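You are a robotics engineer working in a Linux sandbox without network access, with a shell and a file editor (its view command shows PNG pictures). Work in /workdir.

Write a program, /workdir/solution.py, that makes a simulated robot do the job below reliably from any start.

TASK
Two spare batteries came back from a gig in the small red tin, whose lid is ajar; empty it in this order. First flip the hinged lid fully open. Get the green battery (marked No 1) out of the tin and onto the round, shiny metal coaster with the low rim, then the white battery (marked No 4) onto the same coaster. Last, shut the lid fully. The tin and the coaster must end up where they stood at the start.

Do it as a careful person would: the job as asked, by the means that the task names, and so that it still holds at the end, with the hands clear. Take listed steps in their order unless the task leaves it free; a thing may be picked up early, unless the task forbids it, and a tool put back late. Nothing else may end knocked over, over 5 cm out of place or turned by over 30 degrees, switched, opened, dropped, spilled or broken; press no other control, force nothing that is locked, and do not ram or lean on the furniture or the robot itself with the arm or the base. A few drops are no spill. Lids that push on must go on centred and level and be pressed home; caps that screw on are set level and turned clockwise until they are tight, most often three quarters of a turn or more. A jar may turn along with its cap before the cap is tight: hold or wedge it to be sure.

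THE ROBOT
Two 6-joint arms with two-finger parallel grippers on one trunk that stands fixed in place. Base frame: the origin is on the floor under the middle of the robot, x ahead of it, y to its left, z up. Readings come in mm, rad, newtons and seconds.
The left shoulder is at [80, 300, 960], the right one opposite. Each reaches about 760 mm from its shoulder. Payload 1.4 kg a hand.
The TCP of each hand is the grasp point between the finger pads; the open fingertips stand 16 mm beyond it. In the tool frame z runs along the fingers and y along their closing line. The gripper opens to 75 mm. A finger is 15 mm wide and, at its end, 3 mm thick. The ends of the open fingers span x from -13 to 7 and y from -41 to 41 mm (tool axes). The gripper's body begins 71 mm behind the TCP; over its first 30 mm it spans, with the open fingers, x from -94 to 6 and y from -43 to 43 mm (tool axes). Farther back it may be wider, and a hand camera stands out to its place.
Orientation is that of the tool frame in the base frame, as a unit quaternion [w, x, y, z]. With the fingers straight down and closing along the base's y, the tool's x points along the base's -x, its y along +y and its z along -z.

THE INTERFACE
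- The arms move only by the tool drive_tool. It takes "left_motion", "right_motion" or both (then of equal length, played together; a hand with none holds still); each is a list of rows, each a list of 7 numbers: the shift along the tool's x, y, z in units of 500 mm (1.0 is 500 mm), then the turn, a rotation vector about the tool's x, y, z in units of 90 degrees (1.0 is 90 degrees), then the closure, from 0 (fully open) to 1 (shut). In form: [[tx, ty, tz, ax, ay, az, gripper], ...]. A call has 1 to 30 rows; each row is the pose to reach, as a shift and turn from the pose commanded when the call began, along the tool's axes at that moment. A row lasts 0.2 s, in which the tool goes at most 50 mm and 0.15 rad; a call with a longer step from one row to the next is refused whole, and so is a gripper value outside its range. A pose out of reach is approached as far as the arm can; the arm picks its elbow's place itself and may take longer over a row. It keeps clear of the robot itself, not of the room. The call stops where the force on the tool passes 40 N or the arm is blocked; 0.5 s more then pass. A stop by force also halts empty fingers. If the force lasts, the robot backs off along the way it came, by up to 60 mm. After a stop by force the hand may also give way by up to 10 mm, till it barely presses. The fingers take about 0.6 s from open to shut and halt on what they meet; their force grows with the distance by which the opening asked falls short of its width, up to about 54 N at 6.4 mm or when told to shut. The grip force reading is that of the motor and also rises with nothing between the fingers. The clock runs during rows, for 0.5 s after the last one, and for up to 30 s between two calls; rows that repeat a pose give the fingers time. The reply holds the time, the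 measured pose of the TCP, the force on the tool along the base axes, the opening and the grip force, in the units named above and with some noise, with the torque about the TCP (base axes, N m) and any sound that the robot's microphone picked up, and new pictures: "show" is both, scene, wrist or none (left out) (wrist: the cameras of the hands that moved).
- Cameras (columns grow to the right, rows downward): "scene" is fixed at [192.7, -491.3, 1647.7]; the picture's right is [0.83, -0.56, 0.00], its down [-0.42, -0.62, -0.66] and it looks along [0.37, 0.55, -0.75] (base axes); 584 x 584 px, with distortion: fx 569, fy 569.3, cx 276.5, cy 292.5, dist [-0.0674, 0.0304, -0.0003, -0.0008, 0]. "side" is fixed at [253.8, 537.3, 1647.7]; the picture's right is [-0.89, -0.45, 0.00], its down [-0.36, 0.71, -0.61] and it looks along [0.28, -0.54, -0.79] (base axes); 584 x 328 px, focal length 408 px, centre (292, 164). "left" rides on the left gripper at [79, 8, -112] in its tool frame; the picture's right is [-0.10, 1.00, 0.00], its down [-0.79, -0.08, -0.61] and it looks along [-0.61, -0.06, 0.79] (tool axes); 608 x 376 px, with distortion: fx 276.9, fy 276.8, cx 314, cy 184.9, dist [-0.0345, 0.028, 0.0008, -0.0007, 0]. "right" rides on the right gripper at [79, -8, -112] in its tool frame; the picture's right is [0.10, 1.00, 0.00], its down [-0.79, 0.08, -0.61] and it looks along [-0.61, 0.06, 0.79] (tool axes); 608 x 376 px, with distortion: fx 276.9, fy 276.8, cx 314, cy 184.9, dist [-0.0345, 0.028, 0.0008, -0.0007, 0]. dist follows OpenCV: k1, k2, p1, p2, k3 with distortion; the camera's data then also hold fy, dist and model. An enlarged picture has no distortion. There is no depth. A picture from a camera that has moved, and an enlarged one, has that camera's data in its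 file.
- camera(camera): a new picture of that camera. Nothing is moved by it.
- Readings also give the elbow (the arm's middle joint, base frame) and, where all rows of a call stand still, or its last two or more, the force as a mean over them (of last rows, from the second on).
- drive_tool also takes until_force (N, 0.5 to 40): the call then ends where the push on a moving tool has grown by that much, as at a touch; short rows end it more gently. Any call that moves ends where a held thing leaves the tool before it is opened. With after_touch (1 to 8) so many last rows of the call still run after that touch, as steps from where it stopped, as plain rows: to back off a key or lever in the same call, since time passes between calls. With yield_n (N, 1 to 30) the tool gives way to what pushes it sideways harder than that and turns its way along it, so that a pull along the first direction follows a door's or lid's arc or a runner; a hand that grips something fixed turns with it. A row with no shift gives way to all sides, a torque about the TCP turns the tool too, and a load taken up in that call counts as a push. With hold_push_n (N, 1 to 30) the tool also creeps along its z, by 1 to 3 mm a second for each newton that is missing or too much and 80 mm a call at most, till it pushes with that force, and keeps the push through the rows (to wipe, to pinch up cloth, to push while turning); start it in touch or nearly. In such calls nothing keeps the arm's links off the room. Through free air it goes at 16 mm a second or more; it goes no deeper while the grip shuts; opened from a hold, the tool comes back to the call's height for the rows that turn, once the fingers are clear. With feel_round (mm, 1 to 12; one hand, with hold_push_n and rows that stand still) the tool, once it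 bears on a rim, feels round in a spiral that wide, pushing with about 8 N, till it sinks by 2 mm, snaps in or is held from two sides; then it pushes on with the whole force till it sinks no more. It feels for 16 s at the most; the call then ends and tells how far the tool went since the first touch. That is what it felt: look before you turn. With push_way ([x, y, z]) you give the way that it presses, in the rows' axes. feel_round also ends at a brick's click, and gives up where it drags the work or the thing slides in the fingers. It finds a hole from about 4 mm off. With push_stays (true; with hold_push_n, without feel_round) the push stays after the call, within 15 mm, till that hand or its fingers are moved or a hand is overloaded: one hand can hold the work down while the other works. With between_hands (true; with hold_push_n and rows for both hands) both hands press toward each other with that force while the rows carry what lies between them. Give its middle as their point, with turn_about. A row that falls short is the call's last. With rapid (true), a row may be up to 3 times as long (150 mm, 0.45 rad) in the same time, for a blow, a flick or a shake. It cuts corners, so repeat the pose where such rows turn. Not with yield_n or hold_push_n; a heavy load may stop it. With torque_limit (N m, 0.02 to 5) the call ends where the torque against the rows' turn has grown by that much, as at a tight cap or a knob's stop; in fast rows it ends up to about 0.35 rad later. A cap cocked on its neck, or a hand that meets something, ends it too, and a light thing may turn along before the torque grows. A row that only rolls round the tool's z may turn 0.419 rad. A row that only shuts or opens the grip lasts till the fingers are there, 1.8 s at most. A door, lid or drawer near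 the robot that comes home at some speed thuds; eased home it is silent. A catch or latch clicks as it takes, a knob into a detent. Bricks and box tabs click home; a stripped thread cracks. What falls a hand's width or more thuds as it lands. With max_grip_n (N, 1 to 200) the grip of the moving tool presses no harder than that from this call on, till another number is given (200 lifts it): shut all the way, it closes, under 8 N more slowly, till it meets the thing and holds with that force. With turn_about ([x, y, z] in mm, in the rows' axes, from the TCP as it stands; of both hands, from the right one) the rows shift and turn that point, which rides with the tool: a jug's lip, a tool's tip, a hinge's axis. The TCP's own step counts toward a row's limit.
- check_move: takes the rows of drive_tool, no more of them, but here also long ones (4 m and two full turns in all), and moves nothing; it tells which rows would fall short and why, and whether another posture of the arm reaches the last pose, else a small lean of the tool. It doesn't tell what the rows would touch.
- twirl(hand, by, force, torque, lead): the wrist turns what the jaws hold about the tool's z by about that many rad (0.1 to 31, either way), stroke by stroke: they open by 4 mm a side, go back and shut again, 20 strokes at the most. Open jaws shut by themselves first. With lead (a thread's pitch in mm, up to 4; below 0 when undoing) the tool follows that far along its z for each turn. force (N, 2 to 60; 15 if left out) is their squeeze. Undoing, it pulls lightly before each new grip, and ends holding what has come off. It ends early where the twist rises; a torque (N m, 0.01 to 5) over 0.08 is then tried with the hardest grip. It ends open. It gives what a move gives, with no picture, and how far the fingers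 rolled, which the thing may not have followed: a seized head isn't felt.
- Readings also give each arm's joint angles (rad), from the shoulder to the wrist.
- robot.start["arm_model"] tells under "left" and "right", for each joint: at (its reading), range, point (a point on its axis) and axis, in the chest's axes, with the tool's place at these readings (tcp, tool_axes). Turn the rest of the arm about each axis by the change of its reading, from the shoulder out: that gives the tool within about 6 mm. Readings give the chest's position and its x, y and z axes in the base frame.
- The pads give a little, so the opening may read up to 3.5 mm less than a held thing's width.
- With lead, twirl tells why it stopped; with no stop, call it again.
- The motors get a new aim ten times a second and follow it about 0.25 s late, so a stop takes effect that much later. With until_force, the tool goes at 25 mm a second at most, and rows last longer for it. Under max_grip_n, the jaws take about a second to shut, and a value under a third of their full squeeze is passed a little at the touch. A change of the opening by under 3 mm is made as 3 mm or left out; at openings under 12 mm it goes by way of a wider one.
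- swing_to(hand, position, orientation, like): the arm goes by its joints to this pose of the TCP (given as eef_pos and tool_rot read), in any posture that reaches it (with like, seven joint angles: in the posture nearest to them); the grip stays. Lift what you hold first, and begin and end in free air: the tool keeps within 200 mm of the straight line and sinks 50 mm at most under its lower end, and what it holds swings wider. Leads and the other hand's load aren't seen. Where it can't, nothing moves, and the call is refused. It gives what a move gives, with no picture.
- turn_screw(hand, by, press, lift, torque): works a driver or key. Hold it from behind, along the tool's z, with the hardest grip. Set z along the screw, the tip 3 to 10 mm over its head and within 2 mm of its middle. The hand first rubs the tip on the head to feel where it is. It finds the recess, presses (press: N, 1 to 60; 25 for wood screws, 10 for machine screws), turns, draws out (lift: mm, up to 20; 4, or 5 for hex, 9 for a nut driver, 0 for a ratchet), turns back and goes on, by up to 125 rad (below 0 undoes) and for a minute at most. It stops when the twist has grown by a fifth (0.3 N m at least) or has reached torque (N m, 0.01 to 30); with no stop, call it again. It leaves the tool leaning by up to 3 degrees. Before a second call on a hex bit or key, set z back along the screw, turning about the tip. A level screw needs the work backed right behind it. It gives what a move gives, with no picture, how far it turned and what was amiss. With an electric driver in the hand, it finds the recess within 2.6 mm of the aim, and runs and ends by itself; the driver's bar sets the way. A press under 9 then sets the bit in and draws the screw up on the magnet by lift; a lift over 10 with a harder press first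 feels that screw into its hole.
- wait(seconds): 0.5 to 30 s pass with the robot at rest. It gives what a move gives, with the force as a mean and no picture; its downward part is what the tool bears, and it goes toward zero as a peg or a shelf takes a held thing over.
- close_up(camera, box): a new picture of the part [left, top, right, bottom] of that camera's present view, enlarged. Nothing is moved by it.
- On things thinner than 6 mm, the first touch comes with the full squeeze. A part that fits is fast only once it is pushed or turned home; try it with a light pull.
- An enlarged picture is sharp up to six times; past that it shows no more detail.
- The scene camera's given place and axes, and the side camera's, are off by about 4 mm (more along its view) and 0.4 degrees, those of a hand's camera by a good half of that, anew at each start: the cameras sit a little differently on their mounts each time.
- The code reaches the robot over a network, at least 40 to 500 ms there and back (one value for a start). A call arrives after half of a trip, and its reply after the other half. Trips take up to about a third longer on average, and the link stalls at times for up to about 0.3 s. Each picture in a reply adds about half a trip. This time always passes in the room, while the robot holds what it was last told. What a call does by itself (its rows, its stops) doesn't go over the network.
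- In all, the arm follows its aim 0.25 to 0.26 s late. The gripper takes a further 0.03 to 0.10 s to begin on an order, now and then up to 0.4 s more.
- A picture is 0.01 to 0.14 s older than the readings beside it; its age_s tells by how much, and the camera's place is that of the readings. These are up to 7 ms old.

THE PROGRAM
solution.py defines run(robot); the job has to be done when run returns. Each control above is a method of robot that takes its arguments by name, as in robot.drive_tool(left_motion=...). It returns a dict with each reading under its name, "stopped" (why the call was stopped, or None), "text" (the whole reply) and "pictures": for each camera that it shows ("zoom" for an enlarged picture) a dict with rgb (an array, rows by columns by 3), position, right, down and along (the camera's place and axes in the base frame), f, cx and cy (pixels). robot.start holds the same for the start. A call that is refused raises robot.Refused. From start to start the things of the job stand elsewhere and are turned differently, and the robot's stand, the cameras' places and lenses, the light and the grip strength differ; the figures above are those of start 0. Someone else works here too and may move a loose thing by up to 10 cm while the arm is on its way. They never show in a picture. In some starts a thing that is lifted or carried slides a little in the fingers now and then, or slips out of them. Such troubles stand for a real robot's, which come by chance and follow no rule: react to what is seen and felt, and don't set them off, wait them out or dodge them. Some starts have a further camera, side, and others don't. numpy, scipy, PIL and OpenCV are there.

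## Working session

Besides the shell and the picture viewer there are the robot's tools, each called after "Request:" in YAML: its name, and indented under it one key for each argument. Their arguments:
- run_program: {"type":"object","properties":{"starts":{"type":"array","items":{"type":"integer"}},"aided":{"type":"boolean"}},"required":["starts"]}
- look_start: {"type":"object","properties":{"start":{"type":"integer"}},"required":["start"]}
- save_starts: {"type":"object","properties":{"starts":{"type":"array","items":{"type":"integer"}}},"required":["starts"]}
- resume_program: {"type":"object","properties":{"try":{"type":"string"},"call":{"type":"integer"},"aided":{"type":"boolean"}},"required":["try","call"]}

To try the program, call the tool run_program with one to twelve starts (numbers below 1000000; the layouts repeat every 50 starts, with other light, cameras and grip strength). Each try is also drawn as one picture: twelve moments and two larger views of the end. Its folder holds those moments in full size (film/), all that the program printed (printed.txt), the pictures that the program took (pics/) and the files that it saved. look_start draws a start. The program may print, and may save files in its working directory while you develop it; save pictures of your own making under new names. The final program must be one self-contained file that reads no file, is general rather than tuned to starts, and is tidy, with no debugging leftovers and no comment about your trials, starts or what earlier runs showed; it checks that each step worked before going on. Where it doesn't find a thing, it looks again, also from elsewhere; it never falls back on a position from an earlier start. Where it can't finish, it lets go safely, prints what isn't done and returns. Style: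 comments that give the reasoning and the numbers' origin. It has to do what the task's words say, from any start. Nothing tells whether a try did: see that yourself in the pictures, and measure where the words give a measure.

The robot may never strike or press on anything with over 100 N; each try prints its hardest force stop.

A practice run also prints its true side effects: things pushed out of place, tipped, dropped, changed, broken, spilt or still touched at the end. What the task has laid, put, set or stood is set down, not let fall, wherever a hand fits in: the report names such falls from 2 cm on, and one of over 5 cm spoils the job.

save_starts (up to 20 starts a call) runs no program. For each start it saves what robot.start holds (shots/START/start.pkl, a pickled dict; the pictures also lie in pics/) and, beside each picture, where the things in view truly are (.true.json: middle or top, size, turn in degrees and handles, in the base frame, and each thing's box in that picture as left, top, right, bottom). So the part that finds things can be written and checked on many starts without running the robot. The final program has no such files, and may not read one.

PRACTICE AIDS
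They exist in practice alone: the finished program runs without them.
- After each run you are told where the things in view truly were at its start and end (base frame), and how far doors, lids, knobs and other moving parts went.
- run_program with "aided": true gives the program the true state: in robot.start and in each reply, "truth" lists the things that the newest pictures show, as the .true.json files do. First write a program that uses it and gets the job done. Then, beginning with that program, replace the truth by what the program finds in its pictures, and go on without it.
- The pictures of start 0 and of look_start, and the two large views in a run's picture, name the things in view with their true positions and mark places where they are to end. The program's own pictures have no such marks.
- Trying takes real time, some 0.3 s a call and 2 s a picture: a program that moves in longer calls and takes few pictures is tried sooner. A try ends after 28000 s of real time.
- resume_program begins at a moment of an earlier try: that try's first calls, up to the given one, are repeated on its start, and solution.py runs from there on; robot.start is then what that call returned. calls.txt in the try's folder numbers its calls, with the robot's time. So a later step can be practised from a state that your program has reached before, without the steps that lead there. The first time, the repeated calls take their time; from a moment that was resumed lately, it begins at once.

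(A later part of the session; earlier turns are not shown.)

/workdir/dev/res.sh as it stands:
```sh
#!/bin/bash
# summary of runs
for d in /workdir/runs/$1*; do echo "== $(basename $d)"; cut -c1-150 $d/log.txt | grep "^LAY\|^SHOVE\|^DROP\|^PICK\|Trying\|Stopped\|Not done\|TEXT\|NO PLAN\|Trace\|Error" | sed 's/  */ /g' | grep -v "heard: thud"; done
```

Request:
run_program:
  starts: [510,511,505,512,526,530]

```text
start 510: the program ran to its end; ended at 462 s after 189 calls; force stops 0; side effects: none; picture: runs/049_start510/film.png
truly, at the start (base frame, mm): pick tin lid middle [621.0, 1.0, 971.0], turned to 29.6 degrees (shut 0.0, open 115.0); rechargeable battery middle [608.0, 10.0, 942.0], turned -90.0 degrees; metal coaster middle [775.0, -147.0, 937.0], turned 172.0 degrees; rechargeable battery middle [633.0, -10.0, 942.0], turned -90.0 degrees; keypad zero key middle [620.0, 316.0, 946.0], slid to -0.0 (shut 0.0, open 2.0); keypad full stop key middle [620.0, 288.0, 946.0], slid to -0.0 (shut 0.0, open 2.0); clear key middle [620.0, 269.0, 946.0], slid to -0.0 (shut 0.0, open 2.0); right arrow key middle [620.0, 349.0, 946.0], slid to -0.0 (shut 0.0, open 2.0); down arrow key middle [620.0, 368.0, 946.0], slid to -0.0 (shut 0.0, open 2.0); left arrow key middle [620.0, 386.0, 946.0], slid to -0.0 (shut 0.0, open 2.0); keypad two key middle [640.0, 306.0, 947.0], slid to -0.0 (shut 0.0, open 2.0); keypad three key middle [640.0, 288.0, 947.0], slid to -0.0 (shut 0.0, open 2.0); keypad one key middle [640.0, 325.0, 947.0], slid to -0.0 (shut 0.0, open 2.0); keypad enter key middle [640.0, 269.0, 947.0], slid to -0.0 (shut 0.0, open 2.0); right control key middle [620.0, 416.0, 946.0], slid to -0.0 (shut 0.0, open 2.0); up arrow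 key middle [640.0, 368.0, 947.0], slid to -0.0 (shut 0.0, open 2.0)
truly, at the end (base frame, mm): pick tin lid middle [617.0, -2.0, 954.0], turned to -0.0 degrees (shut 0.0, open 115.0); rechargeable battery middle [773.0, -171.0, 948.0], turned -66.0 degrees; metal coaster middle [775.0, -147.0, 937.0], turned 172.0 degrees; rechargeable battery middle [758.0, -141.0, 948.0], turned -53.0 degrees; keypad full stop key middle [620.0, 288.0, 946.0], slid to -0.0 (shut 0.0, open 2.0); keypad zero key middle [620.0, 316.0, 946.0], slid to -0.0 (shut 0.0, open 2.0); clear key middle [620.0, 269.0, 946.0], slid to -0.0 (shut 0.0, open 2.0); right arrow key middle [620.0, 349.0, 946.0], slid to -0.0 (shut 0.0, open 2.0); down arrow key middle [620.0, 368.0, 946.0], slid to -0.0 (shut 0.0, open 2.0); left arrow key middle [620.0, 386.0, 946.0], slid to -0.0 (shut 0.0, open 2.0); keypad two key middle [640.0, 306.0, 947.0], slid to -0.0 (shut 0.0, open 2.0); keypad three key middle [640.0, 288.0, 947.0], slid to -0.0 (shut 0.0, open 2.0); keypad one key middle [640.0, 325.0, 947.0], slid to -0.0 (shut 0.0, open 2.0); keypad enter key middle [640.0, 269.0, 947.0], slid to -0.0 (shut 0.0, open 2.0); up arrow key middle [640.0, 368.0, 947.0], slid to -0.0 (shut 0.0, open 2.0); right control key middle [620.0, 416.0, 946.0], slid to -0.0 (shut 0.0, open 2.0)
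truly, parts that move: pick tin lid turns from 0 (shut) to 115 (open) degrees: 29.6 at the start, -0 to 115 on the way, -0 at the end; keypad zero key slides from 0 (shut) to 2 (open) mm: -0 at the start, -0 to -0 on the way, -0 at the end; keypad full stop key slides from 0 (shut) to 2 (open) mm: -0 at the start, -0 to -0 on the way, -0 at the end; clear key slides from 0 (shut) to 2 (open) mm: -0 at the start, -0 to -0 on the way, -0 at the end; right arrow key slides from 0 (shut) to 2 (open) mm: -0 at the start, -0 to -0 on the way, -0 at the end; down arrow key slides from 0 (shut) to 2 (open) mm: -0 at the start, -0 to -0 on the way, -0 at the end; left arrow key slides from 0 (shut) to 2 (open) mm: -0 at the start, -0 to -0 on the way, -0 at the end; keypad two key slides from 0 (shut) to 2 (open) mm: -0 at the start, -0 to -0 on the way, -0 at the end

start 511: the program ran to its end; ended at 473 s after 230 calls; force stops 0; side effects: none; picture: runs/049_start511/film.png
truly, at the start (base frame, mm): pick tin lid middle [571.0, 101.0, 971.0], turned to 29.6 degrees (shut 0.0, open 115.0); rechargeable battery middle [558.0, 110.0, 942.0], turned -90.0 degrees; metal coaster middle [681.0, -46.0, 937.0], turned -166.0 degrees; rechargeable battery middle [583.0, 90.0, 942.0], turned -90.0 degrees; desk up key middle [432.0, -546.0, 887.0], slid to -0.0 (shut 0.0, open 2.0); clear key middle [570.0, 369.0, 946.0], slid to -0.0 (shut 0.0, open 2.0); keypad full stop key middle [570.0, 388.0, 946.0], slid to -0.0 (shut 0.0, open 2.0); keypad zero key middle [570.0, 416.0, 946.0], slid to -0.0 (shut 0.0, open 2.0); keypad enter key middle [590.0, 369.0, 947.0], slid to -0.0 (shut 0.0, open 2.0); mouse pad middle [635.0, -301.0, 934.0], turned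 -90.0 degrees; pick tin middle [570.0, 100.0, 943.0], turned -40.0 degrees; right shift key middle [590.0, 526.0, 947.0], slid to -0.0 (shut 0.0, open 2.0); desk mat middle [632.0, 113.0, 931.0], turned -90.0 degrees; mouse middle [700.0, -423.0, 958.0], turned -90.0 degrees; keyboard middle [620.0, 570.0, 941.0], turned -90.0 degrees; space key middle [570.0, 648.0, 946.0], slid to -0.0 (shut 0.0, open 2.0)
truly, at the end (base frame, mm): pick tin lid middle [566.0, 96.0, 954.0], turned to -0.0 degrees (shut 0.0, open 115.0); rechargeable battery middle [680.0, -60.0, 948.0], turned -67.0 degrees; metal coaster middle [681.0, -46.0, 937.0], turned -166.0 degrees; rechargeable battery middle [673.0, -31.0, 948.0], turned 113.0 degrees; clear key middle [570.0, 369.0, 946.0], slid to -0.0 (shut 0.0, open 2.0); keypad full stop key middle [570.0, 388.0, 946.0], slid to -0.0 (shut 0.0, open 2.0); keypad zero key middle [570.0, 416.0, 946.0], slid to -0.0 (shut 0.0, open 2.0); keypad enter key middle [590.0, 369.0, 947.0], slid to -0.0 (shut 0.0, open 2.0); desk up key middle [432.0, -546.0, 887.0], slid to -0.0 (shut 0.0, open 2.0); mouse pad middle [635.0, -301.0, 934.0], turned -90.0 degrees; pick tin middle [568.0, 99.0, 943.0], turned -38.0 degrees; desk down key middle [432.0, -572.0, 887.0], slid to -0.0 (shut 0.0, open 2.0); sit key middle [432.0, -598.0, 887.0], slid to -0.0 (shut 0.0, open 2.0); right shift key middle [590.0, 526.0, 947.0], slid to -0.0 (shut 0.0, open 2.0); desk mat middle [632.0, 113.0, 932.0], turned -90.0 degrees; stand key middle [432.0, -624.0, 887.0], slid to -0.0 (shut 0.0, open 2.0)
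truly, parts that move: pick tin lid turns from 0 (shut) to 115 (open) degrees: 29.6 at the start, -0 to 114.4 on the way, -0 at the end; desk up key slides from 0 (shut) to 2 (open) mm: -0 at the start, -0 to -0 on the way, -0 at the end; clear key slides from 0 (shut) to 2 (open) mm: -0 at the start, -0 to -0 on the way, -0 at the end; keypad full stop key slides from 0 (shut) to 2 (open) mm: -0 at the start, -0 to -0 on the way, -0 at the end; keypad zero key slides from 0 (shut) to 2 (open) mm: -0 at the start, -0 to -0 on the way, -0 at the end; keypad enter key slides from 0 (shut) to 2 (open) mm: -0 at the start, -0 to -0 on the way, -0 at the end; right shift key slides from 0 (shut) to 2 (open) mm: -0 at the start, -0 to -0 on the way, -0 at the end; space key slides from 0 (shut) to 2 (open) mm: -0 at the start, -0 to -0 on the way, -0 at the end
Trying again: the tin was not seen where it was expected
Trying again: the fingers closed to 0 mm instead of on the white battery

start 505: the program ran to its end; ended at 265 s after 123 calls; force stops 0; side effects: none; picture: runs/049_start505/film.png
truly, at the start (base frame, mm): pick tin lid middle [521.0, 101.0, 971.0], turned to 29.6 degrees (shut 0.0, open 115.0); rechargeable battery middle [508.0, 110.0, 942.0], turned -90.0 degrees; metal coaster middle [575.0, -51.0, 937.0], turned -146.0 degrees; rechargeable battery middle [533.0, 90.0, 942.0], turned -90.0 degrees; desk up key middle [382.0, -546.0, 887.0], slid to -0.0 (shut 0.0, open 2.0); desk down key middle [382.0, -572.0, 887.0], slid to -0.0 (shut 0.0, open 2.0); clear key middle [520.0, 369.0, 946.0], slid to -0.0 (shut 0.0, open 2.0); keypad full stop key middle [520.0, 388.0, 946.0], slid to -0.0 (shut 0.0, open 2.0);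 keypad zero key middle [520.0, 416.0, 946.0], slid to -0.0 (shut 0.0, open 2.0); keypad enter key middle [540.0, 369.0, 947.0], slid to -0.0 (shut 0.0, open 2.0); keypad three key middle [540.0, 388.0, 947.0], slid to -0.0 (shut 0.0, open 2.0); keypad equals key middle [561.0, 369.0, 948.0], slid to -0.0 (shut 0.0, open 2.0); keypad six key middle [561.0, 388.0, 948.0], slid to -0.0 (shut 0.0, open 2.0); right shift key middle [540.0, 526.0, 947.0], slid to -0.0 (shut 0.0, open 2.0); keypad plus key middle [582.0, 369.0, 950.0], slid to -0.0 (shut 0.0, open 2.0); keypad nine key middle [582.0, 388.0, 950.0], slid to -0.0 (shut 0.0, open 2.0)
truly, at the end (base frame, mm): pick tin lid middle [517.0, 97.0, 954.0], turned to -0.0 degrees (shut 0.0, open 115.0); rechargeable battery middle [561.0, -58.0, 948.0], turned -125.0 degrees; metal coaster middle [575.0, -51.0, 937.0], turned -146.0 degrees; rechargeable battery middle [580.0, -38.0, 948.0], turned -125.0 degrees; clear key middle [520.0, 369.0, 946.0], slid to -0.0 (shut 0.0, open 2.0); keypad full stop key middle [520.0, 388.0, 946.0], slid to -0.0 (shut 0.0, open 2.0); keypad zero key middle [520.0, 416.0, 946.0], slid to -0.0 (shut 0.0, open 2.0); right arrow key middle [520.0, 449.0, 946.0], slid to -0.0 (shut 0.0, open 2.0); down arrow key middle [520.0, 468.0, 946.0], slid to -0.0 (shut 0.0, open 2.0); keypad enter key middle [540.0, 369.0, 947.0], slid to -0.0 (shut 0.0, open 2.0); keypad three key middle [540.0, 388.0, 947.0], slid to -0.0 (shut 0.0, open 2.0); keypad two key middle [540.0, 406.0, 947.0], slid to -0.0 (shut 0.0, open 2.0); desk up key middle [382.0, -546.0, 887.0], slid to -0.0 (shut 0.0, open 2.0); keypad one key middle [540.0, 425.0, 947.0], slid to -0.0 (shut 0.0, open 2.0); left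 arrow key middle [520.0, 486.0, 946.0], slid to -0.0 (shut 0.0, open 2.0); up arrow key middle [540.0, 468.0, 947.0], slid to -0.0 (shut 0.0, open 2.0)
truly, parts that move: pick tin lid turns from 0 (shut) to 115 (open) degrees: 29.6 at the start, -0 to 113.5 on the way, -0 at the end; desk up key slides from 0 (shut) to 2 (open) mm: -0 at the start, -0 to -0 on the way, -0 at the end; desk down key slides from 0 (shut) to 2 (open) mm: -0 at the start, -0 to -0 on the way, -0 at the end; clear key slides from 0 (shut) to 2 (open) mm: -0 at the start, -0 to -0 on the way, -0 at the end; keypad full stop key slides from 0 (shut) to 2 (open) mm: -0 at the start, -0 to -0 on the way, -0 at the end; keypad zero key slides from 0 (shut) to 2 (open) mm: -0 at the start, -0 to -0 on the way, -0 at the end; keypad enter key slides from 0 (shut) to 2 (open) mm: -0 at the start, -0 to -0 on the way, -0 at the end; keypad three key slides from 0 (shut) to 2 (open) mm: -0 at the start, -0 to -0 on the way, -0 at the end

start 512: the program ran to its end; ended at 434 s after 187 calls; force stops 0; side effects: none; picture: runs/049_start512/film.png
truly, at the start (base frame, mm): pick tin lid middle [621.0, 101.0, 971.0], turned to 29.6 degrees (shut 0.0, open 115.0); rechargeable battery middle [608.0, 110.0, 942.0], turned -90.0 degrees; metal coaster middle [752.0, -3.0, 937.0], turned 90.0 degrees; rechargeable battery middle [633.0, 90.0, 942.0], turned -90.0 degrees; clear key middle [620.0, 369.0, 946.0], slid to -0.0 (shut 0.0, open 2.0); keypad full stop key middle [620.0, 388.0, 946.0], slid to -0.0 (shut 0.0, open 2.0); keypad zero key middle [620.0, 416.0, 946.0], slid to -0.0 (shut 0.0, open 2.0); keypad enter key middle [640.0, 369.0, 947.0], slid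 to -0.0 (shut 0.0, open 2.0); keypad three key middle [640.0, 388.0, 947.0], slid to -0.0 (shut 0.0, open 2.0); keypad two key middle [640.0, 406.0, 947.0], slid to -0.0 (shut 0.0, open 2.0); right arrow key middle [620.0, 449.0, 946.0], slid to -0.0 (shut 0.0, open 2.0); keypad one key middle [640.0, 425.0, 947.0], slid to -0.0 (shut 0.0, open 2.0); keypad equals key middle [661.0, 369.0, 948.0], slid to -0.0 (shut 0.0, open 2.0); down arrow key middle [620.0, 468.0, 946.0], slid to -0.0 (shut 0.0, open 2.0); keypad six key middle [661.0, 388.0, 948.0], slid to -0.0 (shut 0.0, open 2.0); keypad five key middle [661.0, 406.0, 948.0], slid to -0.0 (shut 0.0, open 2.0)
truly, at the end (base frame, mm): pick tin lid middle [617.0, 98.0, 954.0], turned to -0.0 degrees (shut 0.0, open 115.0); rechargeable battery middle [746.0, -26.0, 948.0], turned -31.0 degrees; metal coaster middle [752.0, -3.0, 937.0], turned 90.0 degrees; rechargeable battery middle [735.0, 7.0, 948.0], turned -68.0 degrees; clear key middle [620.0, 369.0, 946.0], slid to -0.0 (shut 0.0, open 2.0); keypad full stop key middle [620.0, 388.0, 946.0], slid to -0.0 (shut 0.0, open 2.0); keypad enter key middle [640.0, 369.0, 947.0], slid to -0.0 (shut 0.0, open 2.0); keypad zero key middle [620.0, 416.0, 946.0], slid to -0.0 (shut 0.0, open 2.0); keypad three key middle [640.0, 388.0, 947.0], slid to -0.0 (shut 0.0, open 2.0); keypad two key middle [640.0, 406.0, 947.0], slid to -0.0 (shut 0.0, open 2.0); keypad equals key middle [661.0, 369.0, 948.0], slid to -0.0 (shut 0.0, open 2.0); right arrow key middle [620.0, 449.0, 946.0], slid to -0.0 (shut 0.0, open 2.0); keypad one key middle [640.0, 425.0, 947.0], slid to -0.0 (shut 0.0, open 2.0); keypad six key middle [661.0, 388.0, 948.0], slid to -0.0 (shut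 0.0, open 2.0); down arrow key middle [620.0, 468.0, 946.0], slid to -0.0 (shut 0.0, open 2.0); keypad five key middle [661.0, 406.0, 948.0], slid to -0.0 (shut 0.0, open 2.0)
truly, parts that move: pick tin lid turns from 0 (shut) to 115 (open) degrees: 29.6 at the start, -0 to 113.9 on the way, -0 at the end; clear key slides from 0 (shut) to 2 (open) mm: -0 at the start, -0 to -0 on the way, -0 at the end; keypad full stop key slides from 0 (shut) to 2 (open) mm: -0 at the start, -0 to -0 on the way, -0 at the end; keypad zero key slides from 0 (shut) to 2 (open) mm: -0 at the start, -0 to -0 on the way, -0 at the end; keypad enter key slides from 0 (shut) to 2 (open) mm: -0 at the start, -0 to -0 on the way, -0 at the end; keypad three key slides from 0 (shut) to 2 (open) mm: -0 at the start, -0 to -0 on the way, -0 at the end; keypad two key slides from 0 (shut) to 2 (open) mm: -0 at the start, -0 to -0 on the way, -0 at the end; right arrow key slides from 0 (shut) to 2 (open) mm: -0 at the start, -0 to -0 on the way, -0 at the end

start 526: the program ran to its end; ended at 440 s after 192 calls; force stops 0; side effects: none; picture: runs/049_start526/film.png
truly, at the start (base frame, mm): pick tin lid middle [621.0, 1.0, 971.0], turned to 29.6 degrees (shut 0.0, open 115.0); rechargeable battery middle [608.0, 10.0, 942.0], turned -90.0 degrees; metal coaster middle [780.0, -130.0, 937.0], turned -59.0 degrees; rechargeable battery middle [633.0, -10.0, 942.0], turned -90.0 degrees; keypad zero key middle [620.0, 316.0, 946.0], slid to -0.0 (shut 0.0, open 2.0); keypad full stop key middle [620.0, 288.0, 946.0], slid to -0.0 (shut 0.0, open 2.0); clear key middle [620.0, 269.0, 946.0], slid to -0.0 (shut 0.0, open 2.0); right arrow key middle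 [620.0, 349.0, 946.0], slid to -0.0 (shut 0.0, open 2.0); down arrow key middle [620.0, 368.0, 946.0], slid to -0.0 (shut 0.0, open 2.0); left arrow key middle [620.0, 386.0, 946.0], slid to -0.0 (shut 0.0, open 2.0); keypad two key middle [640.0, 306.0, 947.0], slid to -0.0 (shut 0.0, open 2.0); keypad three key middle [640.0, 288.0, 947.0], slid to -0.0 (shut 0.0, open 2.0); keypad one key middle [640.0, 325.0, 947.0], slid to -0.0 (shut 0.0, open 2.0); keypad enter key middle [640.0, 269.0, 947.0], slid to -0.0 (shut 0.0, open 2.0); right control key middle [620.0, 416.0, 946.0], slid to -0.0 (shut 0.0, open 2.0); up arrow key middle [640.0, 368.0, 947.0], slid to -0.0 (shut 0.0, open 2.0)
truly, at the end (base frame, mm): pick tin lid middle [617.0, -3.0, 954.0], turned to -0.0 degrees (shut 0.0, open 115.0); rechargeable battery middle [783.0, -157.0, 948.0], turned -57.0 degrees; metal coaster middle [781.0, -129.0, 937.0], turned -60.0 degrees; rechargeable battery middle [769.0, -137.0, 948.0], turned -56.0 degrees; keypad zero key middle [620.0, 316.0, 946.0], slid to -0.0 (shut 0.0, open 2.0); keypad full stop key middle [620.0, 288.0, 946.0], slid to -0.0 (shut 0.0, open 2.0); clear key middle [620.0, 269.0, 946.0], slid to -0.0 (shut 0.0, open 2.0); right arrow key middle [620.0, 349.0, 946.0], slid to -0.0 (shut 0.0, open 2.0); down arrow key middle [620.0, 368.0, 946.0], slid to -0.0 (shut 0.0, open 2.0); left arrow key middle [620.0, 386.0, 946.0], slid to -0.0 (shut 0.0, open 2.0); keypad two key middle [640.0, 306.0, 947.0], slid to -0.0 (shut 0.0, open 2.0); keypad three key middle [640.0, 288.0, 947.0], slid to -0.0 (shut 0.0, open 2.0); keypad one key middle [640.0, 325.0, 947.0], slid to -0.0 (shut 0.0, open 2.0); keypad enter key middle [640.0, 269.0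, 947.0], slid to -0.0 (shut 0.0, open 2.0); up arrow key middle [640.0, 368.0, 947.0], slid to -0.0 (shut 0.0, open 2.0); right control key middle [620.0, 416.0, 946.0], slid to -0.0 (shut 0.0, open 2.0)
truly, parts that move: pick tin lid turns from 0 (shut) to 115 (open) degrees: 29.6 at the start, -0 to 115 on the way, -0 at the end; keypad zero key slides from 0 (shut) to 2 (open) mm: -0 at the start, -0 to -0 on the way, -0 at the end; keypad full stop key slides from 0 (shut) to 2 (open) mm: -0 at the start, -0 to -0 on the way, -0 at the end; clear key slides from 0 (shut) to 2 (open) mm: -0 at the start, -0 to -0 on the way, -0 at the end; right arrow key slides from 0 (shut) to 2 (open) mm: -0 at the start, -0 to -0 on the way, -0 at the end; down arrow key slides from 0 (shut) to 2 (open) mm: -0 at the start, -0 to -0 on the way, -0 at the end; left arrow key slides from 0 (shut) to 2 (open) mm: -0 at the start, -0 to -0 on the way, -0 at the end; keypad two key slides from 0 (shut) to 2 (open) mm: -0 at the start, -0 to -0 on the way, -0 at the end

start 530: the program ran to its end; ended at 259 s after 110 calls; force stops 0; side effects: none; picture: runs/049_start530/film.png
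truly, at the start (base frame, mm): pick tin lid middle [521.0, 151.0, 971.0], turned to 29.6 degrees (shut 0.0, open 115.0); rechargeable battery middle [508.0, 160.0, 942.0], turned -90.0 degrees; metal coaster middle [561.0, 6.0, 937.0], turned 60.0 degrees; rechargeable battery middle [533.0, 140.0, 942.0], turned -90.0 degrees; desk up key middle [382.0, -496.0, 887.0], slid to -0.0 (shut 0.0, open 2.0); desk down key middle [382.0, -522.0, 887.0], slid to -0.0 (shut 0.0, open 2.0); sit key middle [382.0, -548.0, 887.0], slid to -0.0 (shut 0.0, open 2.0); clear key middle [520.0, 419.0, 946.0], slid to -0.0 (shut 0.0, open 2.0); keypad full stop key middle [520.0, 438.0, 946.0], slid to -0.0 (shut 0.0, open 2.0); keypad zero key middle [520.0, 466.0, 946.0], slid to -0.0 (shut 0.0, open 2.0); keypad enter key middle [540.0, 419.0, 947.0], slid to -0.0 (shut 0.0, open 2.0); keypad three key middle [540.0, 438.0, 947.0], slid to -0.0 (shut 0.0, open 2.0); right arrow key middle [520.0, 499.0, 946.0], slid to -0.0 (shut 0.0, open 2.0); keypad two key middle [540.0, 456.0, 947.0], slid to -0.0 (shut 0.0, open 2.0); keypad one key middle [540.0, 475.0, 947.0], slid to -0.0 (shut 0.0, open 2.0); down arrow key middle [520.0, 518.0, 946.0], slid to -0.0 (shut 0.0, open 2.0)
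truly, at the end (base frame, mm): pick tin lid middle [518.0, 147.0, 954.0], turned to -0.0 degrees (shut 0.0, open 115.0); rechargeable battery middle [562.0, 19.0, 948.0], turned -121.0 degrees; metal coaster middle [561.0, 6.0, 937.0], turned 60.0 degrees; rechargeable battery middle [550.0, -11.0, 948.0], turned -121.0 degrees; desk up key middle [382.0, -496.0, 887.0], slid to -0.0 (shut 0.0, open 2.0); desk down key middle [382.0, -522.0, 887.0], slid to -0.0 (shut 0.0, open 2.0); sit key middle [382.0, -548.0, 887.0], slid to -0.0 (shut 0.0, open 2.0); clear key middle [520.0, 419.0, 946.0], slid to -0.0 (shut 0.0, open 2.0); keypad full stop key middle [520.0, 438.0, 946.0], slid to -0.0 (shut 0.0, open 2.0); keypad zero key middle [520.0, 466.0, 946.0], slid to -0.0 (shut 0.0, open 2.0); keypad enter key middle [540.0, 419.0, 947.0], slid to -0.0 (shut 0.0, open 2.0); keypad three key middle [540.0, 438.0, 947.0], slid to -0.0 (shut 0.0, open 2.0); keypad two key middle [540.0, 456.0, 947.0], slid to -0.0 (shut 0.0, open 2.0); right arrow key middle [520.0, 499.0, 946.0], slid to -0.0 (shut 0.0, open 2.0); keypad one key middle [540.0, 475.0, 947.0], slid to -0.0 (shut 0.0, open 2.0); keypad equals key middle [561.0, 419.0, 948.0], slid to -0.0 (shut 0.0, open 2.0)
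truly, parts that move: pick tin lid turns from 0 (shut) to 115 (open) degrees: 29.6 at the start, -0 to 113.6 on the way, -0 at the end; desk up key slides from 0 (shut) to 2 (open) mm: -0 at the start, -0 to -0 on the way, -0 at the end; desk down key slides from 0 (shut) to 2 (open) mm: -0 at the start, -0 to -0 on the way, -0 at the end; sit key slides from 0 (shut) to 2 (open) mm: -0 at the start, -0 to -0 on the way, -0 at the end; clear key slides from 0 (shut) to 2 (open) mm: -0 at the start, -0 to -0 on the way, -0 at the end; keypad full stop key slides from 0 (shut) to 2 (open) mm: -0 at the start, -0 to -0 on the way, -0 at the end; keypad zero key slides from 0 (shut) to 2 (open) mm: -0 at the start, -0 to -0 on the way, -0 at the end; keypad enter key slides from 0 (shut) to 2 (open) mm: -0 at the start, -0 to -0 on the way, -0 at the end
```

```bash
cd /workdir/dev; ./res.sh 049_start511; cd ../runs/049_start511; grep -n "Trying" log.txt; for n in $(grep -n "^Trying" log.txt | cut -d: -f1); do echo ---; sed -n "$((n-12)),$((n+8))p" log.txt | cut -c1-150; done
```

```text
== 049_start511
PICK green cost 6.1 w 20.0 at [555.5 112.7 950.9]
LAY green cost 2.1 at [528.9 3.4 939.1] yaw -15 twist 0 slope 0
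Trying again: the tin was not seen where it was expected
PICK green cost 1.0 w 32.0 at [508.5 6.9 949. ]
LAY green cost 2.9 at [679.8 -59.7 950.1] yaw 22 twist 0 slope -6
PICK white cost 2.5 w 24.0 at [576.3 90.5 952.2]
LAY white cost 2.1 at [524.6 2.1 940.3] yaw -15 twist 0 slope 0
PICK white cost 0.9 w 32.0 at [508.2 6.1 949.5]
Trying again: the fingers closed to 0 mm instead of on the white battery
PICK white cost 6.9 w 32.0 at [489.5 73.5 948.9]
LAY white cost 2.1 at [672.2 -29.8 948.6] yaw 22 twist 0 slope 0
75:Trying again: the tin was not seen where it was expected
162:Trying again: the fingers closed to 0 mm instead of on the white battery
---
    right to [ 337.8 -300.4 1060. ] miss [ 1.5  0.5 -1.6] w 74.9 t 119.5 F [0.1, -0.8, -1.9]
    right to [ 508.9   33.2 1075.2] miss [-2.2 -1.4  0.5] w 74.9 t 127.7 F [-3.4, -3.4, -3.6]
  [25] fit tin right q 0.69 s 2.6 tin [571.2 102.7] yaw -38.2 lid 114.5 co [682.6 -45.6] desk 932.6 0.1s
  [26] fit tin scene q 0.82 s 0.4 tin [573.2 101.2] yaw -40.2 lid 114.1 co [684.2 -46. ] desk 932.2 0.3s
  [27] fit tin scene q 0.82 s 1.3 tin [573.2 101.2] yaw -40.2 lid 114.0 co [684.2 -46. ] desk 932.2 0.3s
  [28] fit tin scene q 0.10 s 2.6 tin [404.3 221.1] yaw -252.8 lid 128.9 co [684.1 -46. ] desk 932.1 0.4s
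  [29] fit tin side q 0.49 s 0.3 tin [571.2  98.9] yaw -40.2 lid 113.1 co [684.2 -45.9] desk 932.1 0.3s
  [30] fit tin side q 0.28 s 5.6 tin [599.3 156.9] yaw -84.7 lid 101.0 co [684.2 -45.9] desk 932.1 0.4s
  [31] fit tin side q 0.64 s 4.0 tin [280.4 546. ] yaw -180.1 lid 100.6 co [684.1 -46. ] desk 932.1 0.3s
  [32] fit tin right q 0.16 s 1.6 tin [646.4 212.5] yaw -346.3 lid 120.6 co [684.1 -46. ] desk 931.7 0.5s
  [33] fit tin right q 0.72 s 1.1 tin [556.1 116.9] yaw -35.1 lid 123.5 co [684.2 -45.9] desk 932.8 0.5s
  [34] fit tin right q 0.45 s 0.6 tin [344.2  18.2] yaw -12.1 lid 114.6 co [684.2 -45.9] desk 932.1 0.7s
Trying again: the tin was not seen where it was expected
    right to [ 476.4   -7.4 1028.9] miss [ 0.5 -0.2 -2.1] w 74.9 t 136.6 F [-0.3, -1.1, 1.6]
  [35] fit tin right q 0.90 s 3.1 tin [571.4 100.9] yaw -40.1 lid 114.6 co [682.7 -46.2] desk 932.9 0.1s
  [36] fit coaster right q 1.00 s 0.5 tin [571.3 100.7] yaw -40.0 lid 114.6 co [682.5 -46.3] desk 932.8 0.1s
  [37] green 0.94 mat [526.1   1.2 939.8] yaw -17 true None 0.3s
PLAN right 43/9 -> right 43/9 1.9s
    right to [ 460.4   64.5 1072.4] miss [0.6 0.2 1.4] w 74.9 t 142.0 F [2.3, 3.5, 0.3]
  [38] fit tin right q 0.81 s 1.5 tin [571.  100.8] yaw -40.1 lid 114.6 co [682.2 -46.2] desk 932.7 0.1s
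    right to [ 616.1  -55.7 1037.7] miss [1.7 1.5 0.5] w 74.9 t 145.3 F [-5.8, -3.4, -2.6]
---
  [61] fit coaster right q 1.00 s 0.9 tin [569.5 101. ] yaw -40.0 lid 114.8 co [679.7 -47. ] desk 933.3 0.1s
  [62] green 0.75 coaster [678.1 -60.6 948.3] yaw 24 true None 0.3s
    right to [ 469.5    4.6 1040.5] miss [-0.8 -0.1  2.4] w 74.5 t 281.6 F [3.4, 3.2, 1.9]
  [63] fit tin right q 0.89 s 0.6 tin [569.1 100.5] yaw -39.9 lid 114.8 co [679.7 -47. ] desk 933.3 0.1s
  [64] fit coaster right q 0.00 s 0.0 tin [569.1 100.5] yaw -39.9 lid 114.8 co [679.7 -47. ] desk 933.3 0.0s
  [65] white 1.07 mat [523.6   2.6 940.3] yaw -13 true None 0.6s
PICK white cost 0.9 w 32.0 at [508.2   6.1 949.5]
    open 32.0 -> 31.5 t 286.5
    right to [503.1  14.4 989.3] miss [-0.7 -0.8  2. ] w 31.5 t 292.9 F [-4.7, -4.1, -2.0]
    right to [503.7  15.  955.5] miss [-2.  -0.3 -1.8] w 31.8 t 295.8 F [1.7, 2.9, 3.1]
    open 0.0 -> 0.0 t 297.8
    open 32.0 -> 31.8 t 299.0
Trying again: the fingers closed to 0 mm instead of on the white battery
    right to [506.9  16.6 982.7] miss [3.4 2.8 6.5] w 31.8 t 301.8 F [2.4, 2.7, -0.3]
    right to [ 612.7  -67.5 1035.8] miss [ 0.7  0.1 -0. ] w 74.9 t 306.1 F [-6.4, -2.3, -2.1]
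  [66] fit coaster right q 1.00 s 1.1 tin [568.6 100.9] yaw -40.0 lid 114.8 co [679.7 -47.1] desk 933.4 0.1s
  [67] green 0.74 coaster [678.  -60.4 948.4] yaw 24 true None 0.3s
    right to [ 476.   -21.6 1043.5] miss [-1.  -0.3  2.9] w 74.9 t 309.3 F [5.3, 2.4, 1.9]
  [68] fit tin right q 0.98 s 0.7 tin [568.5 101.3] yaw -40.0 lid 114.7 co [679.7 -47.1] desk 933.3 0.1s
  [69] fit coaster right q 1.00 s 1.0 tin [568.6 100.9] yaw -40.1 lid 114.6 co [679.7 -47.1] desk 933.3 0.0s
  [70] white 0.27 mat [466.6 -55.6 940.3] yaw -31 true None 0.5s
```

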